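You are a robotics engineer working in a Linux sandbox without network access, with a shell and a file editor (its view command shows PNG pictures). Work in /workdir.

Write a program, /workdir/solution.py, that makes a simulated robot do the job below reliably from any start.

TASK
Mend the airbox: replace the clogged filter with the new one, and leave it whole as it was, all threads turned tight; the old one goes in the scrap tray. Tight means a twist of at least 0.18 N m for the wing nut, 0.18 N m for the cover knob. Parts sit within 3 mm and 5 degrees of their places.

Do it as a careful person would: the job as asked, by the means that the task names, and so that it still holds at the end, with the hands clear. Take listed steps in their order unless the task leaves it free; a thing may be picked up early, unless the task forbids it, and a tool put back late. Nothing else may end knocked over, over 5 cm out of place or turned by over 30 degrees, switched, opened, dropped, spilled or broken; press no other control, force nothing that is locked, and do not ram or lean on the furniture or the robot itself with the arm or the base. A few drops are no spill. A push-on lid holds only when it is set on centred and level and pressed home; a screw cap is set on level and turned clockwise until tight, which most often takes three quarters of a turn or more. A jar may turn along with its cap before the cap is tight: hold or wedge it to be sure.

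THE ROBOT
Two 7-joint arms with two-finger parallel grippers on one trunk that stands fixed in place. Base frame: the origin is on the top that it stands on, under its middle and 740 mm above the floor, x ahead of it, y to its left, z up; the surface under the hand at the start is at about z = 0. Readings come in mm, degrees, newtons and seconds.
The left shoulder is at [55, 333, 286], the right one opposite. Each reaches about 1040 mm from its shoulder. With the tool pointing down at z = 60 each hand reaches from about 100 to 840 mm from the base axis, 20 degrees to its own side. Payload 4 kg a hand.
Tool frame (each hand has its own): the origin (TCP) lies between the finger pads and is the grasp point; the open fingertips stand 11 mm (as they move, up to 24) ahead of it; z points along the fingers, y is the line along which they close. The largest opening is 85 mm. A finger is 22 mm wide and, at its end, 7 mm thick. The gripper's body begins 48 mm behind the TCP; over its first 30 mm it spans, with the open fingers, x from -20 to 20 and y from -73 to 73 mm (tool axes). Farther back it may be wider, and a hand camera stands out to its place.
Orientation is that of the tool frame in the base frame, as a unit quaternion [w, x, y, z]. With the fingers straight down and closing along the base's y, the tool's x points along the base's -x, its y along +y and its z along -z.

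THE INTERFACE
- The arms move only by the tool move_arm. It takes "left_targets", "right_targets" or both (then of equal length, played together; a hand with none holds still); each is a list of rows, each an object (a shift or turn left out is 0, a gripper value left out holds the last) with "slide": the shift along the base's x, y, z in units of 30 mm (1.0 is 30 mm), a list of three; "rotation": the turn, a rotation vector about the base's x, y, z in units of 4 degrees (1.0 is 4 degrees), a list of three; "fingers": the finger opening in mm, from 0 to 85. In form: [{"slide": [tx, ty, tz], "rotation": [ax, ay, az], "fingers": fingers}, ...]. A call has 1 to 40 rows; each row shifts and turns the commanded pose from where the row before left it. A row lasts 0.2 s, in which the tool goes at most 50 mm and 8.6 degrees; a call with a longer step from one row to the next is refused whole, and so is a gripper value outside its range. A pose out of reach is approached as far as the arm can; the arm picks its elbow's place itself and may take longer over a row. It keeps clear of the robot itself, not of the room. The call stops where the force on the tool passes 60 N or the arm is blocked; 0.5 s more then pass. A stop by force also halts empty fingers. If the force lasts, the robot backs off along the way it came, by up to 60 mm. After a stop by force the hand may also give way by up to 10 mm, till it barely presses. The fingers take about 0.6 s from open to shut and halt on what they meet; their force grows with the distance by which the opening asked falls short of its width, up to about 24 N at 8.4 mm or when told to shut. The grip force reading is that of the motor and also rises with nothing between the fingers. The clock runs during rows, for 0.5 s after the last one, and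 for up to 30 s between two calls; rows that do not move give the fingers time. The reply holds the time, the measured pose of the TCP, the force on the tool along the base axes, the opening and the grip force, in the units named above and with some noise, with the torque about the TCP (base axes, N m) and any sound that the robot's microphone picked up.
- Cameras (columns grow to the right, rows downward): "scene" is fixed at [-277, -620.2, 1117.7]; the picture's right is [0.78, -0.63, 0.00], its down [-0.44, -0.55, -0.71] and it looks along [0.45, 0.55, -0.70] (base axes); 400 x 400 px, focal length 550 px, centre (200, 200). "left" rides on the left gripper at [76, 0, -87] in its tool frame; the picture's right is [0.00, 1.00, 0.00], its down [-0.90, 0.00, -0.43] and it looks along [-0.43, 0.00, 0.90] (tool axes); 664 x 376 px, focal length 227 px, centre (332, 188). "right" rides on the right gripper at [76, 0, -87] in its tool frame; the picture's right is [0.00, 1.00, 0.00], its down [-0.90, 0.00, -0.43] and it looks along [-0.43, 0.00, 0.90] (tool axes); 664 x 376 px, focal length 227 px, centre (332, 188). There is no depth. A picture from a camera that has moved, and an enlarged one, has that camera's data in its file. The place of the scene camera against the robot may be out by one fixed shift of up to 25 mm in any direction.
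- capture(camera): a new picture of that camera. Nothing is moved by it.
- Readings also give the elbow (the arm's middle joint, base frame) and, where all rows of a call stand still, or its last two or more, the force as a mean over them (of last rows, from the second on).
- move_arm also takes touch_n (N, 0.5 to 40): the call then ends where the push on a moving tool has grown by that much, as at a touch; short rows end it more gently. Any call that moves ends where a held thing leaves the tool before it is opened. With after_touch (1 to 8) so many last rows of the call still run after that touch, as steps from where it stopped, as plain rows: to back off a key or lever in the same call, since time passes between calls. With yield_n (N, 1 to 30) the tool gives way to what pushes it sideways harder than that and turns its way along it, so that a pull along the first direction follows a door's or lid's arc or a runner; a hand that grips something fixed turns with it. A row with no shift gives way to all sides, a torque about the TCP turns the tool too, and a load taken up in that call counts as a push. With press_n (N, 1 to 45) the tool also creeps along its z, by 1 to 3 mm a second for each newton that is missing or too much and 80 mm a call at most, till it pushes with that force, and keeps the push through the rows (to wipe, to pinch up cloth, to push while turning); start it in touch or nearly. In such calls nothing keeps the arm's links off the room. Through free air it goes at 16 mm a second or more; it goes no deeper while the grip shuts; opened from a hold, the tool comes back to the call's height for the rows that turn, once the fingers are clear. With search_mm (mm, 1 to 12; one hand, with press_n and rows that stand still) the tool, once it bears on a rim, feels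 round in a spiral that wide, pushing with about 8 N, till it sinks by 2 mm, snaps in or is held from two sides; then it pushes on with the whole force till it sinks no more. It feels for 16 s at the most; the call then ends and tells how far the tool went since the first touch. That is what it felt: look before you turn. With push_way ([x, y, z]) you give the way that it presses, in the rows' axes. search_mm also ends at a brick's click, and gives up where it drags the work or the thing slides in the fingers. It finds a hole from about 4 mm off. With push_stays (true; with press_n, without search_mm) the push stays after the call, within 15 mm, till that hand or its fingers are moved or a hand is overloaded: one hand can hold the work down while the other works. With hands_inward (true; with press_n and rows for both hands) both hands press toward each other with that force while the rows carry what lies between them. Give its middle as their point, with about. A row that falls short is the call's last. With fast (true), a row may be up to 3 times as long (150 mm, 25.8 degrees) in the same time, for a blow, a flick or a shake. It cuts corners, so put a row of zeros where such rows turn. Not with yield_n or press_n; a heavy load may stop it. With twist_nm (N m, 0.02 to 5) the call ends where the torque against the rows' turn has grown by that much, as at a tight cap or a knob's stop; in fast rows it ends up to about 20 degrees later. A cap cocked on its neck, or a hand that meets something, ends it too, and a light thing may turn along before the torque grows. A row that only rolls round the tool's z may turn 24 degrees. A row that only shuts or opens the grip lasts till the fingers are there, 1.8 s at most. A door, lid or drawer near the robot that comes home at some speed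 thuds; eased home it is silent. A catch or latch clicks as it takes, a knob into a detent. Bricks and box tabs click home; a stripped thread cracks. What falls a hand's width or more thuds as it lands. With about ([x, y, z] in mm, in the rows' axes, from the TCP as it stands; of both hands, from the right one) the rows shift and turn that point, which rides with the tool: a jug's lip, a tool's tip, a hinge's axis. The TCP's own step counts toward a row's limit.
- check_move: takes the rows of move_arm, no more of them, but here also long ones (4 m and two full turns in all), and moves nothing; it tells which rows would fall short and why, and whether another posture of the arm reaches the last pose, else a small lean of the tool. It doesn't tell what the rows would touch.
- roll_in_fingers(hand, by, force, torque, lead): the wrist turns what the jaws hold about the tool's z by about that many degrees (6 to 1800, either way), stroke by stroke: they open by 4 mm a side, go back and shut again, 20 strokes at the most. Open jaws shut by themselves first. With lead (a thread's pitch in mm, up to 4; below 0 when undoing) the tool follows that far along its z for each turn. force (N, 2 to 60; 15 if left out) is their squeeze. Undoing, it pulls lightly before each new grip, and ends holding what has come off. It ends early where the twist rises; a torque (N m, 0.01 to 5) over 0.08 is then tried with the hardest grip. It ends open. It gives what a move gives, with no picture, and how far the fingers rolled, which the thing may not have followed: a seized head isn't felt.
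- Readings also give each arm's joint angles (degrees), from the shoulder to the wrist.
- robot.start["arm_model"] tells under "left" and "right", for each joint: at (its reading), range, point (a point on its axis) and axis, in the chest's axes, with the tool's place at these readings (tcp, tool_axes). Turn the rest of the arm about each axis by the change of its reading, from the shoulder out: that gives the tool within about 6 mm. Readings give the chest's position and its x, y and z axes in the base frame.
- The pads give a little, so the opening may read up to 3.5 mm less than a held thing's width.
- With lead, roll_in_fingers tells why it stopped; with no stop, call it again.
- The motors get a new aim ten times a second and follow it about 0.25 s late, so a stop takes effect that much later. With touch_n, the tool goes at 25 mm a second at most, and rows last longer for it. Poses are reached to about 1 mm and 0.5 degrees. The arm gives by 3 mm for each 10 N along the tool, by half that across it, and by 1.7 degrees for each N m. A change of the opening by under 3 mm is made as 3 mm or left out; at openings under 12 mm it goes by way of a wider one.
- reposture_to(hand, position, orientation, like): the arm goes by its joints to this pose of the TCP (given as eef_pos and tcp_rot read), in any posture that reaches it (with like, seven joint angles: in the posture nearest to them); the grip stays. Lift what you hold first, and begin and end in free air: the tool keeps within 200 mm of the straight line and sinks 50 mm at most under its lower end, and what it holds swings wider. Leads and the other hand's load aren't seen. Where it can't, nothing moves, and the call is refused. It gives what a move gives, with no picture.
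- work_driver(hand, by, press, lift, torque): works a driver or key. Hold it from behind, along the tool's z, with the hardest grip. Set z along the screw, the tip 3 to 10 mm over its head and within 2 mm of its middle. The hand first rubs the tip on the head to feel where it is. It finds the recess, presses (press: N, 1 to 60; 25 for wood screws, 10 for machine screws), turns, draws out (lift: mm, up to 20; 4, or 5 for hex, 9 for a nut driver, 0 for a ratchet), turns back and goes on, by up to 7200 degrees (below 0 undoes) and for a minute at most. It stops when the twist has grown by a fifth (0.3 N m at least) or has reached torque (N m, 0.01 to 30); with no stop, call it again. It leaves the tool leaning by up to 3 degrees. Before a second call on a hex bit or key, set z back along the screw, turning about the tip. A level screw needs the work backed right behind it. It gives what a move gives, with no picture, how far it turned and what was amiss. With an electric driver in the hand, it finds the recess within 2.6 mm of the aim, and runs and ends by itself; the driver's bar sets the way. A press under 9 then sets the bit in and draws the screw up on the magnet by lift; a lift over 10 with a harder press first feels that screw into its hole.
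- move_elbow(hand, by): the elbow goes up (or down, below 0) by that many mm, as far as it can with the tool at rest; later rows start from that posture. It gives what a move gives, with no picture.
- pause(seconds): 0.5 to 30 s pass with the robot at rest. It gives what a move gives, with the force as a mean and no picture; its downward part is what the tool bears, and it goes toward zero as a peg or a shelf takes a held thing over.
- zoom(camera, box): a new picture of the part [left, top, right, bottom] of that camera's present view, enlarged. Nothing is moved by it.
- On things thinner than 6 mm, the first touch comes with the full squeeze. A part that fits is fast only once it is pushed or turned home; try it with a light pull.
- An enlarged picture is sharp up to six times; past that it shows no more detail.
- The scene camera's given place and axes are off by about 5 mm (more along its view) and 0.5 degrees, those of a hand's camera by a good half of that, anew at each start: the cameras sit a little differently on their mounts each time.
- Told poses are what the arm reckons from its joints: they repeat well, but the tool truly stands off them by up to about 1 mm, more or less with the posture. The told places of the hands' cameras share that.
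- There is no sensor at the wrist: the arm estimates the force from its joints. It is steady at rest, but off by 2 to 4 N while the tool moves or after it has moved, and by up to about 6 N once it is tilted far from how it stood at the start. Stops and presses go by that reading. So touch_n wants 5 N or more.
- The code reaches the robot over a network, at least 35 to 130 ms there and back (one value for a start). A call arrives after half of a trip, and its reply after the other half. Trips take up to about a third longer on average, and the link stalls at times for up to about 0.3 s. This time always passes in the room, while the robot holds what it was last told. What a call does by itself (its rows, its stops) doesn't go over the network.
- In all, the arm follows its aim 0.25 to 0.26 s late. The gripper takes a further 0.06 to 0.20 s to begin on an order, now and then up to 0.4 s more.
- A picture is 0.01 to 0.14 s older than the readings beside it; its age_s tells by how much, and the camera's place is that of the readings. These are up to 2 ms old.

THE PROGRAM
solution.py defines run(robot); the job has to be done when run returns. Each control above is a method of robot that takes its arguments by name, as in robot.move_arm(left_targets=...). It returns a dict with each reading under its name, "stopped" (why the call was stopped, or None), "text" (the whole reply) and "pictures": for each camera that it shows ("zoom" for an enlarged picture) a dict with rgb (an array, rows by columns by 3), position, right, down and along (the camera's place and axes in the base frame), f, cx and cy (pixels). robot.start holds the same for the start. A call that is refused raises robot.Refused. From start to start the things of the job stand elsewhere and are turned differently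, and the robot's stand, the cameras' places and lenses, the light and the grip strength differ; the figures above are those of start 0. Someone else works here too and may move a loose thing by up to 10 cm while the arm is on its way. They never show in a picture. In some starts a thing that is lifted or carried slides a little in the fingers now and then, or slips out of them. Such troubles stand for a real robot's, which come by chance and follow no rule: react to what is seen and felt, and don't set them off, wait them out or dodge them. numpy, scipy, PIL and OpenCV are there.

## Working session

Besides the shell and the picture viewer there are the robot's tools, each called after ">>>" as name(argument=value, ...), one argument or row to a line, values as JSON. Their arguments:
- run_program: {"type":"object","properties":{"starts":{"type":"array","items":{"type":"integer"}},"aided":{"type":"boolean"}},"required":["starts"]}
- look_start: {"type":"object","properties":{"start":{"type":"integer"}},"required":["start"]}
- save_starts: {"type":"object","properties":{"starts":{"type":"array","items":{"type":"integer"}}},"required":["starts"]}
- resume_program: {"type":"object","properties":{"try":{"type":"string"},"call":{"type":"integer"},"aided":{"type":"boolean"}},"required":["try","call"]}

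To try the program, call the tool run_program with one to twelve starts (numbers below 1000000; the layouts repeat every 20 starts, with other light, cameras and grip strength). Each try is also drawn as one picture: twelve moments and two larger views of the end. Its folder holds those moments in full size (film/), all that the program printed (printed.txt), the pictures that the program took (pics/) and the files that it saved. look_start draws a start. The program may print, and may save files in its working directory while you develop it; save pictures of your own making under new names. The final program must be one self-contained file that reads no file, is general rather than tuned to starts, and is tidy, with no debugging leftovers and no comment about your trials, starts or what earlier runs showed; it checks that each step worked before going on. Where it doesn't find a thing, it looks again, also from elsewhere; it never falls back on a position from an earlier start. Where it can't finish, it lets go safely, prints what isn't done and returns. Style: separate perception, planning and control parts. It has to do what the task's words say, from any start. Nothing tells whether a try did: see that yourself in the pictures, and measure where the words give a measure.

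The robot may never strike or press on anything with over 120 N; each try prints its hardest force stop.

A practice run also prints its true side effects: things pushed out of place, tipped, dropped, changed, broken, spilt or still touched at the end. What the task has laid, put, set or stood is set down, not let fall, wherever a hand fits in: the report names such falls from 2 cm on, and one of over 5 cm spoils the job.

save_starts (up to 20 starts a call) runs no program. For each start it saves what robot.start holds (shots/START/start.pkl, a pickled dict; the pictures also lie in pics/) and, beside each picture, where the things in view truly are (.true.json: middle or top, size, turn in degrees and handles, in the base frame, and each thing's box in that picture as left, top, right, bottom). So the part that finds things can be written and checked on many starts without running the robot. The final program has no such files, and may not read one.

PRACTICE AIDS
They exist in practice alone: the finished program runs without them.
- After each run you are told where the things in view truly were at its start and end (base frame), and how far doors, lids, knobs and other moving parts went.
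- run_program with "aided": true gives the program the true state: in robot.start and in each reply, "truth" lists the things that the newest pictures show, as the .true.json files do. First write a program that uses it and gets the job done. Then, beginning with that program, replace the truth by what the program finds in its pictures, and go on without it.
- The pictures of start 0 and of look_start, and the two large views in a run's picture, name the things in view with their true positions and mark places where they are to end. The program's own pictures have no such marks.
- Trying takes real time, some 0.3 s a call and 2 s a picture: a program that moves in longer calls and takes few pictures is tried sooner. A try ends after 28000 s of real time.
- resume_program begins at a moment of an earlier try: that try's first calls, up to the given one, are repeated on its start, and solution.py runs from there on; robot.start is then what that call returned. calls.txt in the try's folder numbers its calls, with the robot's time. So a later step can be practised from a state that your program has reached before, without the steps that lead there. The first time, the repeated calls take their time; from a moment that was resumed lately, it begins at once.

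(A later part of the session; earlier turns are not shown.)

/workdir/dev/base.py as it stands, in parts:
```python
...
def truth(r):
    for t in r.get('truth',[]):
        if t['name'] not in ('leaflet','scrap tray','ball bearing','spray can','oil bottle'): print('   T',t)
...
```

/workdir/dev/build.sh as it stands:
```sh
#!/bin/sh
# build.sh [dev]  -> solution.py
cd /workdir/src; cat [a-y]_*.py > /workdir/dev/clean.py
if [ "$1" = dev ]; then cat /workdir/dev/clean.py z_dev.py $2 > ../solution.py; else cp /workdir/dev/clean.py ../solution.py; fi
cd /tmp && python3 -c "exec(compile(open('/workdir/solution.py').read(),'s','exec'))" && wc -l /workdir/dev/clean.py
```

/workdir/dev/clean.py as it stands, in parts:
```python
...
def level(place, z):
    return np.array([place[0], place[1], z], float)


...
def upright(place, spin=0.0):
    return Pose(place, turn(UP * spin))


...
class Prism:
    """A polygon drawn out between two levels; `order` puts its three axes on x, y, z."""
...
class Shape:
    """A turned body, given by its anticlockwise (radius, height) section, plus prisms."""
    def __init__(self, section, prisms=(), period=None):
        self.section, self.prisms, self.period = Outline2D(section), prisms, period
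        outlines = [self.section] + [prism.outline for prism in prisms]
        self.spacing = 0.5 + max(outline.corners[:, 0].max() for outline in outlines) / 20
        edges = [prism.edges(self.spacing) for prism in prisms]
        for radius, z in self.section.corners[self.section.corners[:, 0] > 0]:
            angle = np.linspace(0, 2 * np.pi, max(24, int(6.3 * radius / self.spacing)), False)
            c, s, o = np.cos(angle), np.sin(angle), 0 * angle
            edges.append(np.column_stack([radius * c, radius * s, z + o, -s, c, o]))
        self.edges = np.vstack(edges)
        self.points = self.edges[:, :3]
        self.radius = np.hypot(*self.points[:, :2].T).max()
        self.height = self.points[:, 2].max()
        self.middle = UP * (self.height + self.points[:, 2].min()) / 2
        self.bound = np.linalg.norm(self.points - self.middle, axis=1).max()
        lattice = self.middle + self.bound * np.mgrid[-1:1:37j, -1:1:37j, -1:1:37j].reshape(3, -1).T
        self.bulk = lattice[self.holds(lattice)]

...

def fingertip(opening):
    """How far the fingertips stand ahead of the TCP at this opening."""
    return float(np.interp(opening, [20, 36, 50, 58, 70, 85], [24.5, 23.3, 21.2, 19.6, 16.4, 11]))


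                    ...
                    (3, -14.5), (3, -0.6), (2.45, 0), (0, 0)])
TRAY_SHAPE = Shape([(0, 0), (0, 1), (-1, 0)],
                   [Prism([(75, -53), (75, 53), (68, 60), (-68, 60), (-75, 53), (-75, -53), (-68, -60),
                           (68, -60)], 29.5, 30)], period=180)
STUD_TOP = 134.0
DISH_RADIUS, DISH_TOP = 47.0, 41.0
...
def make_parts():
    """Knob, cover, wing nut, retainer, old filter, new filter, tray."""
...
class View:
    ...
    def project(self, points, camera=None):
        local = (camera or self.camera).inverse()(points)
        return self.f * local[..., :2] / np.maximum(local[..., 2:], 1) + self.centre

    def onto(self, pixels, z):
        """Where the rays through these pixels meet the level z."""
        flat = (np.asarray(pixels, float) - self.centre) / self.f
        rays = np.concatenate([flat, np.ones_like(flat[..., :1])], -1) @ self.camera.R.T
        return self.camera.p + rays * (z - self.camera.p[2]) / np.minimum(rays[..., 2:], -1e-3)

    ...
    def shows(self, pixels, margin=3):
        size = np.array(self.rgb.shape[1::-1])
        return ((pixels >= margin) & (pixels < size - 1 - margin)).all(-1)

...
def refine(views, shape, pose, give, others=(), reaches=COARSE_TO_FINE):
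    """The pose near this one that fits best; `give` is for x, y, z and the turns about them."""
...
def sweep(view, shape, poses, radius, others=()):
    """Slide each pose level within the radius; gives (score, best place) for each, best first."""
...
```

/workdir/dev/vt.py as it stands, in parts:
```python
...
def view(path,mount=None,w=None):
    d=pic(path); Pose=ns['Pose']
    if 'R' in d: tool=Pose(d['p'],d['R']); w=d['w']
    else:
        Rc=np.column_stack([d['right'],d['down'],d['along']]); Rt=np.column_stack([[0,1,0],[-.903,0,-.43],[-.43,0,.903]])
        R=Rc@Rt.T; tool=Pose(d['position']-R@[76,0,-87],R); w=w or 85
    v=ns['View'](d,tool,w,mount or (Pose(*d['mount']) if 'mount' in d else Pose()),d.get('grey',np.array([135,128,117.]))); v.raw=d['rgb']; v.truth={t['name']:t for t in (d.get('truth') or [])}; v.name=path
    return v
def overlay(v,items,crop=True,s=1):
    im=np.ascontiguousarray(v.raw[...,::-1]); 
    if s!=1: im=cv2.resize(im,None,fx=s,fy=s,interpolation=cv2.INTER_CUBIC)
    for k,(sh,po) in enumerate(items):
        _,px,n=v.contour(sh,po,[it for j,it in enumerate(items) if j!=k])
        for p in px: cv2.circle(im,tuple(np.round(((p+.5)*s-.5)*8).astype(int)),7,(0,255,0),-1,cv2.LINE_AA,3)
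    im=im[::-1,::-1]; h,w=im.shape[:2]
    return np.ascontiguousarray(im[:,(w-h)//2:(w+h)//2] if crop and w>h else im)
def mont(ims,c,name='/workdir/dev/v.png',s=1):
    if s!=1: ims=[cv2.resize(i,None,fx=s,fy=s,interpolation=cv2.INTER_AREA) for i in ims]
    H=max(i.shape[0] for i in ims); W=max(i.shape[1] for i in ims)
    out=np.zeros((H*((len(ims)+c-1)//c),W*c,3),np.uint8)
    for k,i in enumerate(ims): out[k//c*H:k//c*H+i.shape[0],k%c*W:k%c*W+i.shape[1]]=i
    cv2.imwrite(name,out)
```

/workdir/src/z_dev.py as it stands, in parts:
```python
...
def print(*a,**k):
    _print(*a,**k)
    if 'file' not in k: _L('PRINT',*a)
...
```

```bash
cd /workdir/runs; for k in 1 5 6; do grep -B22 "PRINT The .* holds" 015_start$k/log.txt | sed 's/put_on>tighten>//; s/F \[.*\] Mz/Mz/; s/J \[.*\]//' | cut -c1-150; echo; done
```

```text
#502 t741 r wind_tight 3 [150.   49.6 123.7] yaw 170 w 14.8 Mz 0.03  
#503 t742 r wind_tight>release>fingers 3 [150.1  49.6 123.6] yaw 170 w 46.4 Mz 0.04  
   v079 recognise see_on_stud wing nut met [0.63, 0.63, 0.62] [150.35  50.08  96.8 ] tilt 0.0 spin -1 col 0.61 T [150.0, 50.0, 107.0] [97.0, 116.0] 17
   v079 on_axis see_on_stud wing nut met [0.56] [150.17  49.96  96.63] tilt 0.0 spin -1 col 0.62 T [150.0, 50.0, 107.0] [97.0, 116.0] 179.0 0 0.0s
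#505 t746 r regrip>roll 10 [150.1  49.9 124. ] yaw -1 w 46.4 Mz 0.03  
#506 t747 r regrip>move 1 [150.1  49.7 123.7] yaw -2 w 46.4 Mz 0.08  
#507 t749 r regrip>close>fingers 3 [150.1  49.9 123.7] yaw -2 w 14.8 Mz 0.07  
#508 t750 r wind_tight 3 [150.   49.9 124. ] yaw -6 w 14.8 Mz 0.06  
#509 t751 r wind_tight 3 [149.9  49.9 124.2] yaw -11 w 14.4 Mz -0.03  
#510 t752 r wind_tight 3 [149.9  49.9 124.5] yaw -16 w 14.4 Mz 0.08  
#511 t753 r wind_tight 3 [149.6  49.9 124.9] yaw -22 w 14.0 Mz -0.02  
#512 t755 r wind_tight 3 [149.5  49.9 125.1] yaw -26 w 14.0 Mz 0.26  
#513 t756 r wind_tight 3 [149.6  49.9 125.1] yaw -31 w 14.0 Mz 0.23  
#514 t757 r wind_tight 3 [149.5  49.8 125.1] yaw -36 w 14.0 Mz 0.21  
#515 t758 r wind_tight 3 [149.5  49.8 125.1] yaw -41 w 14.0 Mz 0.41  
#516 t759 r wind_tight 3 [149.6  49.9 125.2] yaw -46 w 14.0 Mz 0.21  
#517 t760 r wind_tight 3 [149.6  49.9 125.2] yaw -51 w 14.0 Mz 0.3  
#518 t762 r wind_tight 3 [149.5  49.8 125.2] yaw -55 w 14.0 Mz 0.41  
#519 t763 r wind_tight 3 [149.6  49.9 125.2] yaw -60 w 14.4 Mz 0.72  
#520 t764 r wind_tight>release>fingers 3 [149.7  50.  124.1] yaw -61 w 46.0 Mz 0.06  
   v080 recognise see_on_stud wing nut met [0.64, 0.63, 0.64] [150.05  50.5   97.31] tilt 0.0 spin 146 col 0.86 T [150.0, 50.0, 107.0] [97.0, 116.0] 1
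   v080 on_axis see_on_stud wing nut met [0.56] [150.17  49.96  96.43] tilt 0.0 spin 146 col 0.85 T [150.0, 50.0, 107.0] [97.0, 116.0] 146.0 0 0.0s
PRINT The wing nut holds 0.66 N m.
--
#686 t996 r wind_tight 3 [149.7  49.4 152.7] yaw -113 w 34.4 Mz -0.05  
#687 t998 r wind_tight 3 [149.7  49.4 152.7] yaw -118 w 34.4 Mz 0.12  
#688 t999 r wind_tight 3 [149.6  49.4 153. ] yaw -123 w 34.4 Mz 0.14  
#689 t1000 r wind_tight 3 [149.6  49.4 153. ] yaw -128 w 34.4 Mz 0.05  
#690 t1001 r wind_tight 3 [149.6  49.4 152.9] yaw -133 w 34.4 Mz 0.0  
#691 t1002 r wind_tight 3 [149.5  49.4 152.9] yaw -138 w 34.4 Mz 0.01  
#692 t1003 r wind_tight 3 [149.5  49.5 152.9] yaw -143 w 34.4 Mz 0.04  
#693 t1005 r wind_tight 3 [149.5  49.5 152.9] yaw -148 w 34.4 Mz -0.07  
#694 t1006 r wind_tight 3 [149.4  49.5 152.9] yaw -153 w 34.4 Mz -0.13  
#695 t1007 r wind_tight 3 [149.4  49.6 152.9] yaw -158 w 34.4 Mz -0.03  
#696 t1008 r wind_tight 3 [149.4  49.6 152.8] yaw -163 w 34.4 Mz 0.18  
#697 t1009 r wind_tight 3 [149.4  49.7 152.8] yaw -168 w 34.4 Mz -0.08  
#698 t1010 r wind_tight 3 [149.4  49.7 152.8] yaw -173 w 34.4 Mz 0.05  
#699 t1012 r wind_tight 3 [149.4  49.7 152.8] yaw -178 w 34.4 Mz 0.07  
#700 t1013 r wind_tight 3 [149.4  49.8 152.8] yaw 177 w 34.4 Mz 0.22  
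#701 t1014 r wind_tight 3 [149.4  49.8 152.8] yaw 172 w 34.4 Mz 0.17  
#702 t1015 r wind_tight 3 [149.5  49.9 152.9] yaw 167 w 34.4 Mz 0.03  
#703 t1016 r wind_tight 3 [149.5  49.9 153. ] yaw 162 w 34.4 Mz -0.02  
#704 t1017 r wind_tight 3 [149.6  50.  153.2] yaw 157 w 34.4 Mz 0.34  
#705 t1019 r wind_tight>release>fingers 3 [149.6  49.9 153.2] yaw 157 w 54.0 Mz 0.02  
   v101 recognise see_on_stud cover knob met [0.56, 0.56, 0.56] [150.17  50.06 123.88] tilt 0.0 spin 14 col 0.97 T [150.0, 50.0, 136.0] [124.0, 147.0]
   v101 on_axis see_on_stud cover knob met [0.53] [150.17  49.96 123.93] tilt 0.0 spin 14 col 0.97 T [150.0, 50.0, 136.0] [124.0, 147.0] -94.0 0 0.0s
PRINT The cover knob holds 0.32 N m.

#505 t775 r wind_tight 3 [249.9 150.6 124.3] yaw 166 w 14.8 Mz 0.1  
#506 t776 r wind_tight 3 [250.2 150.6 124.5] yaw 161 w 14.4 Mz 0.03  
#507 t777 r wind_tight 3 [250.3 150.4 124.6] yaw 156 w 14.4 Mz -0.07  
#508 t779 r wind_tight>release>fingers 3 [250.3 150.6 124.1] yaw 156 w 46.1 Mz 0.09  
   v078 recognise see_on_stud wing nut met [0.66, 0.65, 0.49] [250.07 150.53  96.6 ] tilt 0.0 spin 172 col 0.83 T [250.0, 150.0, 107.0] [97.0, 116.0] 
   v078 on_axis see_on_stud wing nut met [0.63] [250.11 150.59  96.59] tilt 0.0 spin 172 col 0.82 T [250.0, 150.0, 107.0] [97.0, 116.0] 172.0 0 0.0s
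#510 t783 r regrip>roll 10 [250.4 151.2 123.4] yaw -8 w 46.1 Mz 0.08  
#511 t784 r regrip>move 1 [251.1 150.6 124. ] yaw -8 w 46.1 Mz 0.05  
#512 t786 r regrip>close>fingers 3 [251.  150.2 124. ] yaw -8 w 14.8 Mz -0.02  
#513 t787 r wind_tight 3 [250.9 150.3 124.2] yaw -13 w 14.8 Mz 0.07  
#514 t788 r wind_tight 3 [250.8 150.3 124.4] yaw -18 w 14.4 Mz 0.02  
#515 t789 r wind_tight 3 [250.1 150.1 124.5] yaw -23 w 14.4 Mz 0.08  
#516 t790 r wind_tight 3 [250.1 150.1 124.7] yaw -28 w 14.0 Mz 0.1  
#517 t792 r wind_tight 3 [250.  150.1 125. ] yaw -33 w 14.0 Mz 0.18  
#518 t793 r wind_tight 3 [250.  150.2 125. ] yaw -38 w 14.0 Mz 0.32  
#519 t794 r wind_tight 3 [250.1 150.2 125. ] yaw -43 w 14.0 Mz 0.41  
#520 t795 r wind_tight 3 [250.2 150.2 125.1] yaw -47 w 14.0 Mz 0.4  
#521 t796 r wind_tight 3 [250.2 150.1 125.1] yaw -52 w 14.0 Mz 0.35  
#522 t798 r wind_tight 3 [250.2 150.2 125.1] yaw -57 w 14.0 Mz 0.64  
#523 t799 r wind_tight>release>fingers 3 [251.1 150.7 124. ] yaw -58 w 46.1 Mz 0.18  
   v079 recognise see_on_stud wing nut met [0.66, 0.66, 0.66] [249.81 150.56  96.77] tilt 0.0 spin 149 col 0.86 T [250.0, 150.0, 107.0] [97.0, 116.0] 
   v079 on_axis see_on_stud wing nut met [0.49] [250.1  150.59  96.78] tilt 0.0 spin 148 col 0.86 T [250.0, 150.0, 107.0] [97.0, 116.0] 149.0 0 0.0s
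PRINT The wing nut holds 0.46 N m.
--
#663 t1005 r wind_tight 3 [249.9 150.2 152.2] yaw -119 w 34.4 Mz 0.12  
#664 t1006 r wind_tight 3 [249.9 150.2 152.2] yaw -124 w 34.4 Mz 0.05  
#665 t1007 r wind_tight 3 [249.9 150.2 152.2] yaw -129 w 34.4 Mz 0.09  
#666 t1008 r wind_tight 3 [249.9 150.2 152.2] yaw -134 w 34.4 Mz 0.1  
#667 t1010 r wind_tight 3 [250.1 150.3 152.3] yaw -139 w 34.4 Mz 0.09  
#668 t1011 r wind_tight 3 [250.1 150.3 152.3] yaw -144 w 34.4 Mz 0.06  
#669 t1012 r wind_tight 3 [250.1 150.3 152.2] yaw -150 w 34.4 Mz 0.21  
#670 t1013 r wind_tight 3 [250.1 150.2 152.2] yaw -154 w 34.4 Mz 0.29  
#671 t1014 r wind_tight 3 [250.1 150.2 152.2] yaw -159 w 34.4 Mz 0.05  
#672 t1016 r wind_tight 3 [250.1 150.2 152.2] yaw -164 w 34.4 Mz 0.3  
#673 t1017 r wind_tight 3 [250.1 150.2 152.2] yaw -170 w 34.4 Mz 0.12  
#674 t1018 r wind_tight 3 [250.1 150.2 152.2] yaw -174 w 34.4 Mz 0.16  
#675 t1019 r wind_tight 3 [250.1 150.2 152.2] yaw -179 w 34.4 Mz 0.15  
#676 t1020 r wind_tight 3 [250.1 150.2 152.2] yaw 176 w 34.4 Mz 0.18  
#677 t1022 r wind_tight 3 [250.1 150.2 152.2] yaw 170 w 34.4 Mz 0.2  
#678 t1023 r wind_tight 3 [250.1 150.2 152.2] yaw 166 w 34.4 Mz -0.06  
#679 t1024 r wind_tight 3 [250.  150.2 152.2] yaw 161 w 34.4 Mz 0.2  
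#680 t1025 r wind_tight 3 [250.  150.2 152.3] yaw 156 w 34.4 Mz -0.1  
#681 t1026 r wind_tight 3 [249.9 150.2 152.3] yaw 151 w 34.4 Mz 0.49  
#682 t1029 r wind_tight>release>fingers 3 [250.9 150.4 152.2] yaw 151 w 54.0 Mz 0.16  
   v101 recognise see_on_stud cover knob met [0.66, 0.66, 0.66] [249.95 150.83 123.88] tilt 0.0 spin 8 col 0.99 T [250.0, 150.0, 136.0] [124.0, 147.0]
   v101 on_axis see_on_stud cover knob met [0.62] [250.12 150.61 124.21] tilt 0.0 spin 8 col 0.98 T [250.0, 150.0, 136.0] [124.0, 147.0] -100.0 0 0.0s
PRINT The cover knob holds 0.33 N m.

#509 t799 r wind_tight 3 [282.7 211.4 123.6] yaw 166 w 14.7 Mz 0.11  
#510 t800 r wind_tight 3 [282.3 211.6 123.6] yaw 161 w 14.3 Mz 0.08  
#511 t802 r wind_tight>release>fingers 3 [282.  211.7 123.8] yaw 161 w 45.5 Mz 0.04  
   v077 recognise see_on_stud wing nut met [0.64, 0.64, 0.64] [282.5  211.28  96.6 ] tilt 0.0 spin 172 col 0.67 T [283.0, 212.0, 107.0] [97.0, 116.0] 
   v077 on_axis see_on_stud wing nut met [0.58] [282.28 211.5   96.1 ] tilt 0.0 spin 172 col 0.67 T [283.0, 212.0, 107.0] [97.0, 116.0] -8.0 0 0.0s
#513 t807 r regrip>roll 10 [282.1 211.9 123. ] yaw -9 w 45.5 Mz 0.05  
#514 t808 r regrip>move 1 [282.  212.1 123.1] yaw -9 w 45.5 Mz 0.04  
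#515 t809 r regrip>close>fingers 3 [281.9 211.6 123.2] yaw -9 w 14.7 Mz 0.07  
#516 t810 r wind_tight 3 [281.9 211.6 123.3] yaw -14 w 14.7 Mz 0.12  
#517 t812 r wind_tight 3 [281.9 211.7 123.5] yaw -18 w 14.7 Mz 0.13  
#518 t813 r wind_tight 3 [281.9 211.7 123.8] yaw -24 w 14.3 Mz 0.06  
#519 t814 r wind_tight 3 [281.9 211.7 124. ] yaw -28 w 14.3 Mz -0.05  
#520 t815 r wind_tight 3 [282.  211.7 124.2] yaw -34 w 14.1 Mz 0.1  
#521 t817 r wind_tight 3 [282.1 211.7 124.3] yaw -38 w 14.1 Mz 0.24  
#522 t818 r wind_tight 3 [282.1 211.6 124.3] yaw -43 w 14.3 Mz 0.25  
#523 t819 r wind_tight 3 [282.2 211.7 124.3] yaw -48 w 14.3 Mz 0.44  
#524 t820 r wind_tight 3 [282.2 211.7 124.3] yaw -53 w 14.3 Mz 0.43  
#525 t822 r wind_tight 3 [282.2 211.7 124.3] yaw -58 w 14.3 Mz 0.47  
#526 t823 r wind_tight 3 [282.2 211.7 124.3] yaw -63 w 14.3 Mz 0.68  
#527 t825 r wind_tight>release>fingers 3 [282.2 211.7 123.4] yaw -64 w 46.4 Mz 0.11  
   v078 recognise see_on_stud wing nut met [0.56, 0.55, 0.39] [282.5  211.32  96.79] tilt 0.0 spin 144 col 0.84 T [283.0, 212.0, 107.0] [97.0, 116.0] 
   v078 on_axis see_on_stud wing nut met [0.53] [282.29 211.52  97.09] tilt 0.0 spin 144 col 0.84 T [283.0, 212.0, 107.0] [97.0, 116.0] -36.0 0 0.0s
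PRINT The wing nut holds 0.57 N m.
--
#710 t1086 r wind_tight 3 [283.  211.6 152.4] yaw -174 w 34.3 Mz 0.08  
#711 t1088 r wind_tight 3 [283.  211.5 152.4] yaw -179 w 34.3 Mz 0.15  
#712 t1089 r wind_tight 3 [283.  211.5 152.4] yaw 176 w 34.3 Mz 0.16  
#713 t1090 r wind_tight 3 [283.  211.5 152.4] yaw 170 w 34.3 Mz 0.08  
#714 t1092 r wind_tight 3 [282.9 211.5 152.4] yaw 166 w 34.3 Mz -0.01  
#715 t1093 r wind_tight 3 [282.9 211.4 152.4] yaw 161 w 34.3 Mz -0.03  
#716 t1094 r wind_tight 3 [282.9 211.5 152.3] yaw 156 w 34.3 Mz 0.15  
#717 t1096 r wind_tight>release>fingers 3 [281.7 211.2 152.8] yaw 156 w 54.3 Mz 0.05  
   v100 recognise see_on_stud cover knob met [0.64, 0.64, 0.64] [282.68 211.07 124.  ] tilt 0.0 spin 12 col 0.97 T [283.0, 212.0, 136.0] [124.0, 147.0
   v100 on_axis see_on_stud cover knob met [0.49] [282.28 211.5  123.33] tilt 0.0 spin 11 col 0.97 T [283.0, 212.0, 136.0] [124.0, 147.0] -132.0 0 0.0
#719 t1100 r regrip>roll 9 [281.6 211.1 152.9] yaw -25 w 54.3 Mz 0.02  
#720 t1100 r regrip>move 1 [281.8 211.4 153.4] yaw -25 w 54.3 Mz -0.01  
#721 t1102 r regrip>close>fingers 3 [282.1 211.9 153.7] yaw -25 w 34.8 Mz 0.02  
#722 t1103 r wind_tight 3 [282.1 211.8 153.8] yaw -30 w 34.8 Mz -0.03  
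#723 t1105 r wind_tight 3 [282.2 211.8 153.8] yaw -35 w 34.8 Mz 0.02  
#724 t1106 r wind_tight 3 [282.2 211.8 153.7] yaw -40 w 34.8 Mz 0.39  
#725 t1107 r wind_tight 3 [282.2 211.9 153.6] yaw -45 w 34.8 Mz 0.46  
#726 t1108 r wind_tight 3 [282.3 211.9 153.6] yaw -50 w 34.8 Mz 0.32  
#727 t1110 r wind_tight 3 [282.3 211.9 153.6] yaw -55 w 34.8 Mz 0.62  
#728 t1111 r wind_tight>release>fingers 3 [282.  211.6 153.3] yaw -55 w 54.3 Mz 0.02  
   v101 recognise see_on_stud cover knob met [0.64, 0.64, 0.64] [282.48 211.1  123.62] tilt 0.0 spin 19 col 0.89 T [283.0, 212.0, 136.0] [124.0, 147.0
   v101 on_axis see_on_stud cover knob met [0.59] [282.28 211.51 124.18] tilt 0.0 spin 19 col 0.88 T [283.0, 212.0, 136.0] [124.0, 147.0] -161.0 0 0.0
PRINT The cover knob holds 0.60 N m.
```

```bash
cd /workdir/runs; for k in 5 6 9; do ls 012_start$k | grep -v "pkl\|png" | tr '\n' ' '; grep -h -B5 -A3 "left the tool" 012_start$k/*.txt | cut -c1-220 | head -24; echo; done; grep -c "torque\|twist" 015_*/log.txt;  grep -h "torque\|twist" 015_*/log.txt | cut -c1-250 | head; for k in 0 1 3 4 5 6 7; do grep -m1 "on_axis.*wing nut" 015_start$k/log.txt | sed 's/.*wing nut//'; done
```

```text
calls.txt film pics printed.txt solution.py carried 43.1 [243.8, 462.4, 90.0] yaw -144.1 F [2.3, 0.7, 1.5] M [0.09, 0.16, -0.05] w 58.0 J [-10.9, 35.5, -17.7, 23.2] 
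held (array([ -0.8,  -0.4, -25. ]), 0)
down 45.8 [243.3, 462.1, 49.9] yaw -144.2 F [2.5, -0.1, 2.1] M [0.22, 0.21, -0.02] w 58.0 J [-13.1, 32.5, -21.1, 25.4] stopped in row 10 (left hand): the force on the tool changed by as much as was asked; the commanded p
seen {'name': 'new filter', 'centre': [243.0, 462.0, 25.0], 'size': [58.0, 58.0, 50.0], 'yaw': 7.0, 'tilt': 0, 'foot_top_z': [0.0, 50.0]}
grip 51.1 [242.5, 461.7, 49.9] yaw -144.2 F [1.3, 0.7, 1.1] M [0.1, 0.06, -0.04] w 58.0 J [-13.2, 32.3, -21.0, 25.3] 
carried 52.3 [242.6, 462.2, 138.2] yaw -144.0 F [0.1, -0.3, 0.2] M [0.17, -0.01, -0.02] w 3.2 J [-9.3, 37.0, -13.1, 19.3] stopped in row 4 (left hand): the held thing left the tool; the commanded pose is now the measured
   said: ["left joints allow a turn about the tool's z of: [260.0, -260.0]", 'stopped in row 4 (left hand): the held thing left the tool; the commanded pose is now the measured one'] stopped in row 4 (left hand): the hel
held (array([   1.4,    4.8, -113.2]), 0)
seen {'name': 'new filter', 'centre': [244.0, 467.0, 25.0], 'size': [58.0, 58.0, 50.0], 'yaw': 12.0, 'tilt': 0, 'foot_top_z': [0.0, 50.0]}
grip 60.0 [243.7, 466.7, 49.4] yaw -144.0 F [1.6, 0.7, 1.2] M [0.03, 0.15, -0.1] w 57.6 J [-14.5, 31.4, -20.1, 24.7] 

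calls.txt film pics printed.txt solution.py carried 41.8 [362.0, 443.5, 89.7] yaw -69.4 F [1.6, 0.4, -0.6] M [-0.03, 0.3, 0.05] w 57.6 J [-8.0, 16.3, -12.6, -76.6] 
held (array([  0. ,  -0.5, -25.7]), 0)
down 44.7 [361.8, 443.6, 50.4] yaw -69.4 F [0.3, 1.2, 0.9] M [-0.1, 0.14, 0.08] w 57.6 J [-11.0, 12.9, -16.4, -73.2] stopped in row 10 (left hand): the force on the tool changed by as much as was asked; the commanded pos
seen {'name': 'new filter', 'centre': [362.0, 443.0, 25.0], 'size': [58.0, 58.0, 50.0], 'yaw': 12.0, 'tilt': 0, 'foot_top_z': [0.0, 50.0]}
grip 50.2 [362.2, 443.6, 49.4] yaw -69.0 F [1.5, 0.7, 1.4] M [-0.17, 0.23, 0.09] w 57.6 J [-10.8, 13.6, -18.2, -71.5] 
carried 52.8 [362.7, 468.8, 200.4] yaw -69.1 F [2.1, 0.9, 0.2] M [-0.01, 0.21, 0.02] w 0.0 J [-4.4, 24.4, -6.0, -79.0] stopped in row 8 (left hand): the held thing left the tool; the commanded pose is now the measured on
   said: ["left joints allow a turn about the tool's z of: [270.0, -170.0]", 'heard: thud', 'stopped in row 8 (left hand): the held thing left the tool; the commanded pose is now the measured one'] stopped in row 8 (left
held (array([  -2.7,  -27.8, -175.4]), 0)
seen {'name': 'new filter', 'centre': [360.0, 441.0, 25.0], 'size': [58.0, 58.0, 50.0], 'yaw': 16.0, 'tilt': 0, 'foot_top_z': [0.0, 50.0]}
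grip 61.3 [359.7, 441.2, 50.4] yaw -69.6 F [1.3, 0.0, 1.1] M [0.11, 0.2, 0.06] w 57.6 J [-9.9, 14.5, -19.8, -69.5] 

calls.txt film pics printed.txt solution.py carried 91.1 [223.9, 262.4, 88.5] yaw 157.3 F [-1.0, 0.9, 1.0] M [-0.2, -0.07, 0.07] w 57.7 J [-134.0, -142.2, -16.4, 27.5] 
held (array([ -0.9,   0.6, -24.5]), 0)
down 93.8 [223.8, 262.1, 49.3] yaw 157.3 F [1.0, 0.2, 2.5] M [-0.18, 0.12, -0.03] w 57.7 J [-136.0, -144.6, -21.5, 31.6] stopped in row 10 (left hand): the force on the tool changed by as much as was asked; the commanded
seen {'name': 'new filter', 'centre': [224.0, 262.0, 25.0], 'size': [58.0, 58.0, 50.0], 'yaw': -90.0, 'tilt': 0, 'foot_top_z': [0.0, 50.0]}
grip 99.1 [224.0, 262.1, 49.6] yaw 157.8 F [0.0, -0.6, 1.2] M [0.12, -0.05, -0.13] w 57.7 J [-136.0, -144.3, -21.8, 31.6] 
carried 101.8 [224.3, 297.5, 199.9] yaw 157.7 F [-0.5, 0.8, 2.0] M [-0.19, -0.18, 0.04] w 0.0 J [-129.5, -132.5, -3.6, 23.2] stopped in row 11 (left hand): the held thing left the tool; the commanded pose is now the meas
   said: ["left joints allow a turn about the tool's z of: [160.0, -290.0]", 'heard: thud', 'stopped in row 11 (left hand): the held thing left the tool; the commanded pose is now the measured one'] stopped in row 11 (le
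held (array([ -17.3,    5.5, -174.9]), 0)

015_start0/log.txt:0
015_start1/log.txt:0
015_start2/log.txt:0
015_start3/log.txt:0
015_start4/log.txt:0
015_start5/log.txt:0
015_start6/log.txt:0
015_start7/log.txt:0
 met [0.48] [249.83 149.77  96.1 ] tilt 0.0 spin 90 col 0.95 T [250.0, 150.0, 107.0] [97.0, 116.0] -90.0 0 0.0s
 met [0.61] [150.16  49.95  96.51] tilt 0.0 spin 90 col 0.96 T [150.0, 50.0, 107.0] [97.0, 116.0] -90.0 0 0.0s
 met [0.63] [200.26  99.56  96.57] tilt 0.0 spin 90 col 0.93 T [200.0, 100.0, 107.0] [97.0, 116.0] -90.0 0 0.0s
 met [0.58] [200.17 150.63  95.55] tilt 0.0 spin 90 col 0.91 T [200.0, 150.0, 107.0] [97.0, 116.0] -90.0 0 0.0s
 met [0.63] [250.11 150.59  96.55] tilt 0.0 spin 90 col 0.94 T [250.0, 150.0, 107.0] [97.0, 116.0] -90.0 0 0.0s
 met [0.42] [282.28 211.51  97.62] tilt 0.0 spin 45 col 0.94 T [283.0, 212.0, 107.0] [97.0, 116.0] -135.0 0 0.0s
 met [0.45] [199.61 -50.35  98.15] tilt 0.0 spin 90 col 0.95 T [200.0, -50.0, 107.0] [97.0, 116.0] -90.0 0 0.0s
```

```bash
cd /workdir/runs; grep -h "spot scrap tray" 015_*/log.txt | cut -c1-200; cd ../dev; cat > t8.py <<'E'
from vt import *
exec(open('clean.py').read(),ns); globals().update(ns)
ims=[]
for k in range(8):
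    for l in open(f'/workdir/runs/015_start{k}/log.txt'):
        if 'spot scrap tray' in l:
            v=view(f'/workdir/runs/015_start{k}/'+l.split()[0]); ims.append(cv2.resize(v.raw[::-1,::-1,::-1],(330,330))); 
mont(ims[:16],4)
E
python3 t8.py
```

```text
   v004 recognise survey>spot scrap tray met [0.35, 0.31, 0.11] [249.96 187.36   1.52] tilt 0.0 spin 90 col 1.00 T None None -90.0 None 1.6s
   v004 recognise survey>spot scrap tray met [0.12, 0.16, 0.08] NONE T None None -90.0 None 1.2s
   v005 recognise survey>spot scrap tray met [0.2, 0.1, 0.19] NONE T None None -90.0 None 1.3s
   v006 recognise survey>spot scrap tray met [0.0, 0.09, 0.13] NONE T None None -90.0 None 1.0s
   v007 recognise survey>spot scrap tray met [0.09, 0.1, 0.05] NONE T None None -90.0 None 1.1s
   v008 recognise survey>spot scrap tray met [0.11, 0.09, 0.04] NONE T None None -90.0 None 1.5s
   v010 recognise survey>spot scrap tray met [0.72, 0.15, 0.19] [ 270.03 -334.59   -2.17] tilt 0.0 spin 90 col 1.00 T None None -90.0 None 0.9s
   v004 recognise survey>spot scrap tray met [0.13, 0.17, 0.09] NONE T [320.0, -430.0, 15.0] [0.0, 30.0] -90.0 0 1.3s
   v005 recognise survey>spot scrap tray met [0.46, 0.14, 0.32] [208.52  68.18   2.9 ] tilt 0.0 spin 90 col 1.00 T [320.0, -430.0, 15.0] [0.0, 30.0] -90.0 0 0.9s
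   v004 recognise survey>spot scrap tray met [0.63, 0.09, 0.11] [ 320.71 -293.95  -12.78] tilt 0.0 spin 90 col 1.00 T None None -90.0 None 1.7s
   v004 recognise survey>spot scrap tray met [0.39, 0.31, 0.13] [204.85 184.25  -0.03] tilt 0.0 spin 90 col 1.00 T None None -90.0 None 0.9s
   v004 recognise survey>spot scrap tray met [0.59, 0.12, 0.12] [ 371.18 -245.34  -12.07] tilt 0.0 spin 90 col 1.00 T None None -90.0 None 1.0s
   v004 recognise survey>spot scrap tray met [0.41, 0.51, 0.4] [  97.56 -137.03   -5.33] tilt 0.0 spin 45 col 1.00 T None None -135.0 None 1.1s
   v004 recognise survey>spot scrap tray met [0.27, 0.27, 0.08] NONE T None None -90.0 None 1.7s
   v005 recognise survey>spot scrap tray met [0.4, 0.1, 0.45] [186.57  82.19  -0.08] tilt 0.0 spin -0 col 1.00 T None None -90.0 None 1.3s
```

View /workdir/dev/v.png

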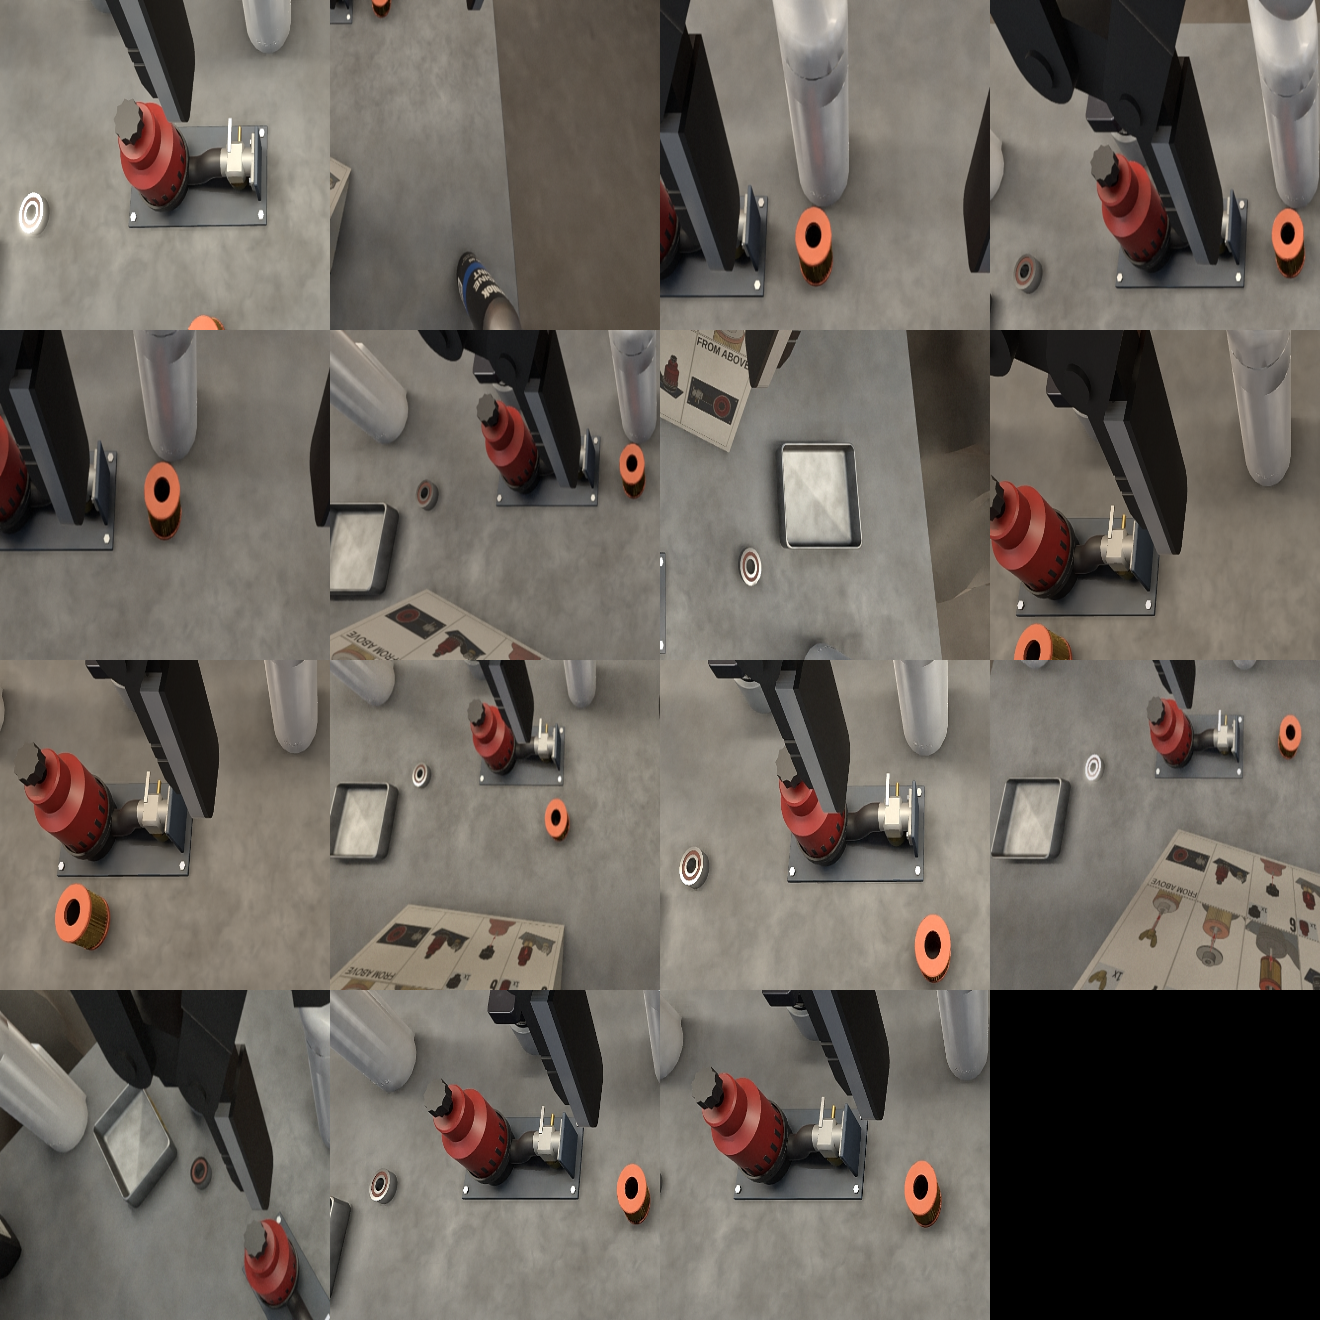

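```bash
cd /workdir; python3 - <<'E'
p='src/c_parts.py'; s=open(p).read()
a=s.index("TRAY_SHAPE ="); b=s.index("STUD_TOP =")
s=s[:a]+'''TRAY_SHAPE = Shape([(0, 0), (1, 0), (0, 1)],
                   [Prism(oblong(-72, -57, 72, 57), 0, 4)]
                   + [Prism(oblong(-68, 57 * side, 68, 60 * side), 0, 30) for side in (1, -1)]
                   + [Prism(oblong(72 * side, -53, 75 * side, 53), 0, 30) for side in (1, -1)], period=180)
'''+s[b:]
open(p,'w').write(s)
p='src/b_shape.py'; s=open(p).read()
s=s.replace('''def fingertip(''','''def oblong(x0, y0, x1, y1):
    return [(x0, y0), (x1, y0), (x1, y1), (x0, y1)]


def fingertip(''')
s=s.replace('''        lattice = self.middle + self.bound * np.mgrid[-1:1:37j, -1:1:37j, -1:1:37j].reshape(3, -1).T
''','''        lattice = np.mgrid[-1:1:25j, -1:1:25j, 0:1:25j].reshape(3, -1).T * self.points.max(0)
''')
open(p,'w').write(s)
E
dev/build.sh dev; cd dev; cat > t8.py <<'E'
from vt import *
import time
exec(open('clean.py').read(),ns); globals().update(ns)
np.set_printoptions(precision=2,suppress=True,linewidth=200)
P=make_parts(); tray=P[6]; print([len(p.shape.bulk) for p in P],len(tray.shape.edges))
ims=[]
for k in range(8):
    for l in open(f'/workdir/runs/015_start{k}/log.txt'):
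        if 'spot scrap tray' in l:
            v=view(f'/workdir/runs/015_start{k}/'+l.split()[0])
            c=v.onto(np.array(v.raw.shape[1::-1])/2,15)
            t=[x for x in v.truth.values() if x['name']=='scrap tray']
            if t and v.shows(v.project(np.array(t[0].get('top') or t[0]['centre']))): c=np.array(t[0].get('top') or t[0]['centre'])+[10,20,0]
            t0=time.time()
            r=[refine([v],tray.shape,p,[9,9,4,.01,.01,6]) for _,p in sweep(v,tray.shape,[upright(level(c,0),s) for s in range(0,180,6)],60)[:3]]
            p,m=max(r,key=lambda x:x[1]); px=np.round(v.project(p(tray.shape.bulk))).astype(int); px=px[v.shows(px)]
            print(k,p.p,round(m,2),np.percentile(v.rgb[px[:,1],px[:,0],1]/v.grey[1],[25,50,75]),round(time.time()-t0,1))
            if m>.4: ims.append(overlay(v,[(tray.shape,p)],False))
mont(ims[:6],2)
E
python3 t8.py
```

```text
Traceback (most recent call last):
  File "<string>", line 1, in <module>
    exec(compile(open('/workdir/solution.py').read(),'s','exec'))
    ~~~~^^^^^^^^^^^^^^^^^^^^^^^^^^^^^^^^^^^^^^^^^^^^^^^^^^^^^^^^^
  File "s", line 238, in <module>
NameError: name 'oblong' is not defined
Traceback (most recent call last):
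  File "/workdir/dev/t8.py", line 3, in <module>
    exec(open('clean.py').read(),ns); globals().update(ns)
    ~~~~^^^^^^^^^^^^^^^^^^^^^^^^^^^^
  File "<string>", line 238, in <module>
NameError: name 'oblong' is not defined
```

View /workdir/dev/v.png

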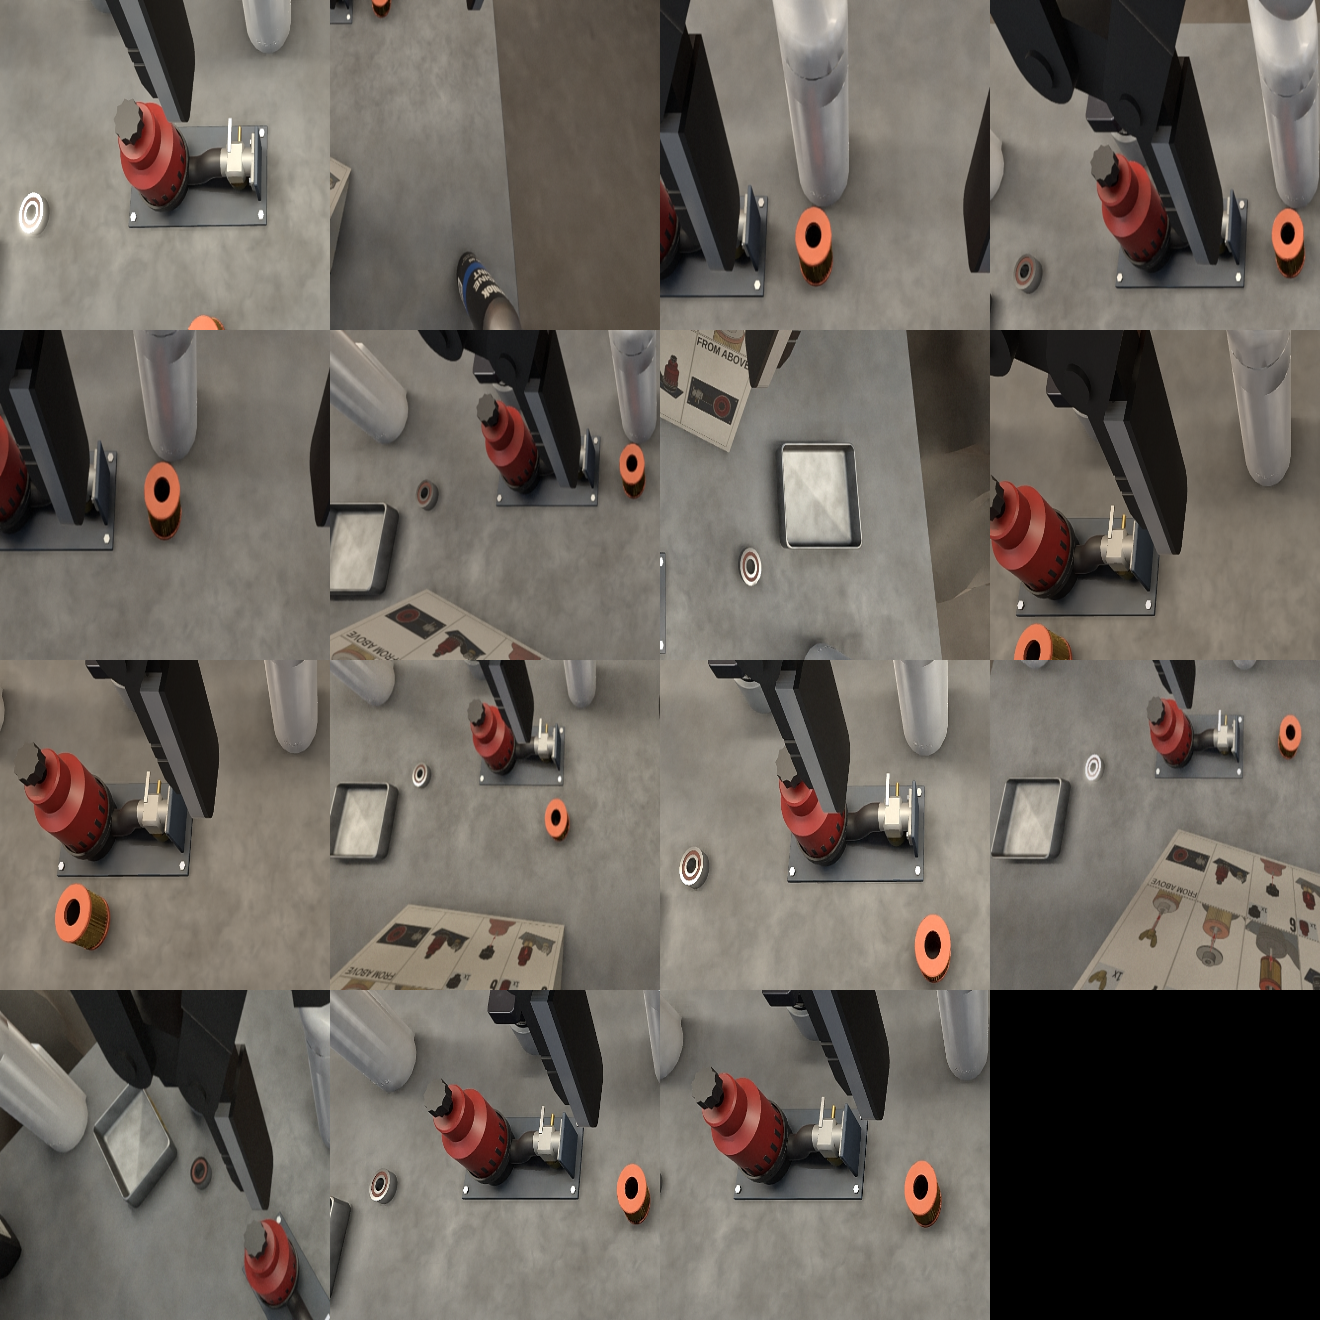

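```bash
cd /workdir; python3 - <<'E'
p='src/c_parts.py'; s=open(p).read()
s=s.replace('''def fingertip(''','''def oblong(x0, y0, x1, y1):
    return [(x0, y0), (x1, y0), (x1, y1), (x0, y1)]


def fingertip(''')
open(p,'w').write(s)
E
dev/build.sh dev; cd dev; python3 t8.py
```

```text
1368 /workdir/dev/clean.py
[5552, 404, 1704, 2768, 7484, 7484, 1058] 856
0 [209.57 143.08  -0.22] 0.09 [0.19 0.39 0.67] 1.7
1 [411.33 590.11  -0.48] 0.06 [0.97 1.02 1.07] 1.6
1 [ 18.51 318.85  -0.92] 0.19 [0.88 1.   1.18] 1.6
1 [ 5.42 64.27  0.  ] 0.0 [0.17 0.2  0.26] 1.3
1 [126.3  274.03  -1.63] 0.04 [0.57 0.77 0.91] 1.5
1 [ 267.2  -331.17   -3.02] 0.24 [0.67 1.39 1.49] 1.6
1 [ 269.42 -333.55   -0.84] 0.29 [1.3  1.46 1.58] 1.6
2 [135.18  98.9    0.12] 0.09 [0.18 0.35 0.77] 1.6
2 [208.4   56.27   2.36] 0.16 [0.38 0.76 0.86] 1.6
3 [ 321.56 -276.92   -1.38] 0.22 [0.87 1.31 1.42] 1.7
4 [163.72 146.14   0.02] 0.13 [0.24 0.29 0.73] 1.7
5 [ 370.93 -231.76   -0.15] 0.34 [0.91 1.31 1.45] 1.6
6 [ 105.8  -127.92    3.38] 0.23 [0.99 1.23 1.43] 1.6
7 [167.17 -89.16  -1.85] 0.12 [0.18 0.26 0.56] 1.6
7 [203.66  51.82  -2.18] 0.18 [0.34 0.64 0.79] 1.6Traceback (most recent call last):
  File "/workdir/dev/t8.py", line 19, in <module>
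    mont(ims[:6],2)
    ~~~~^^^^^^^^^^^
  File "/workdir/dev/vt.py", line 28, in mont
    H=max(i.shape[0] for i in ims); W=max(i.shape[1] for i in ims)
ValueError: max() iterable argument is empty
```

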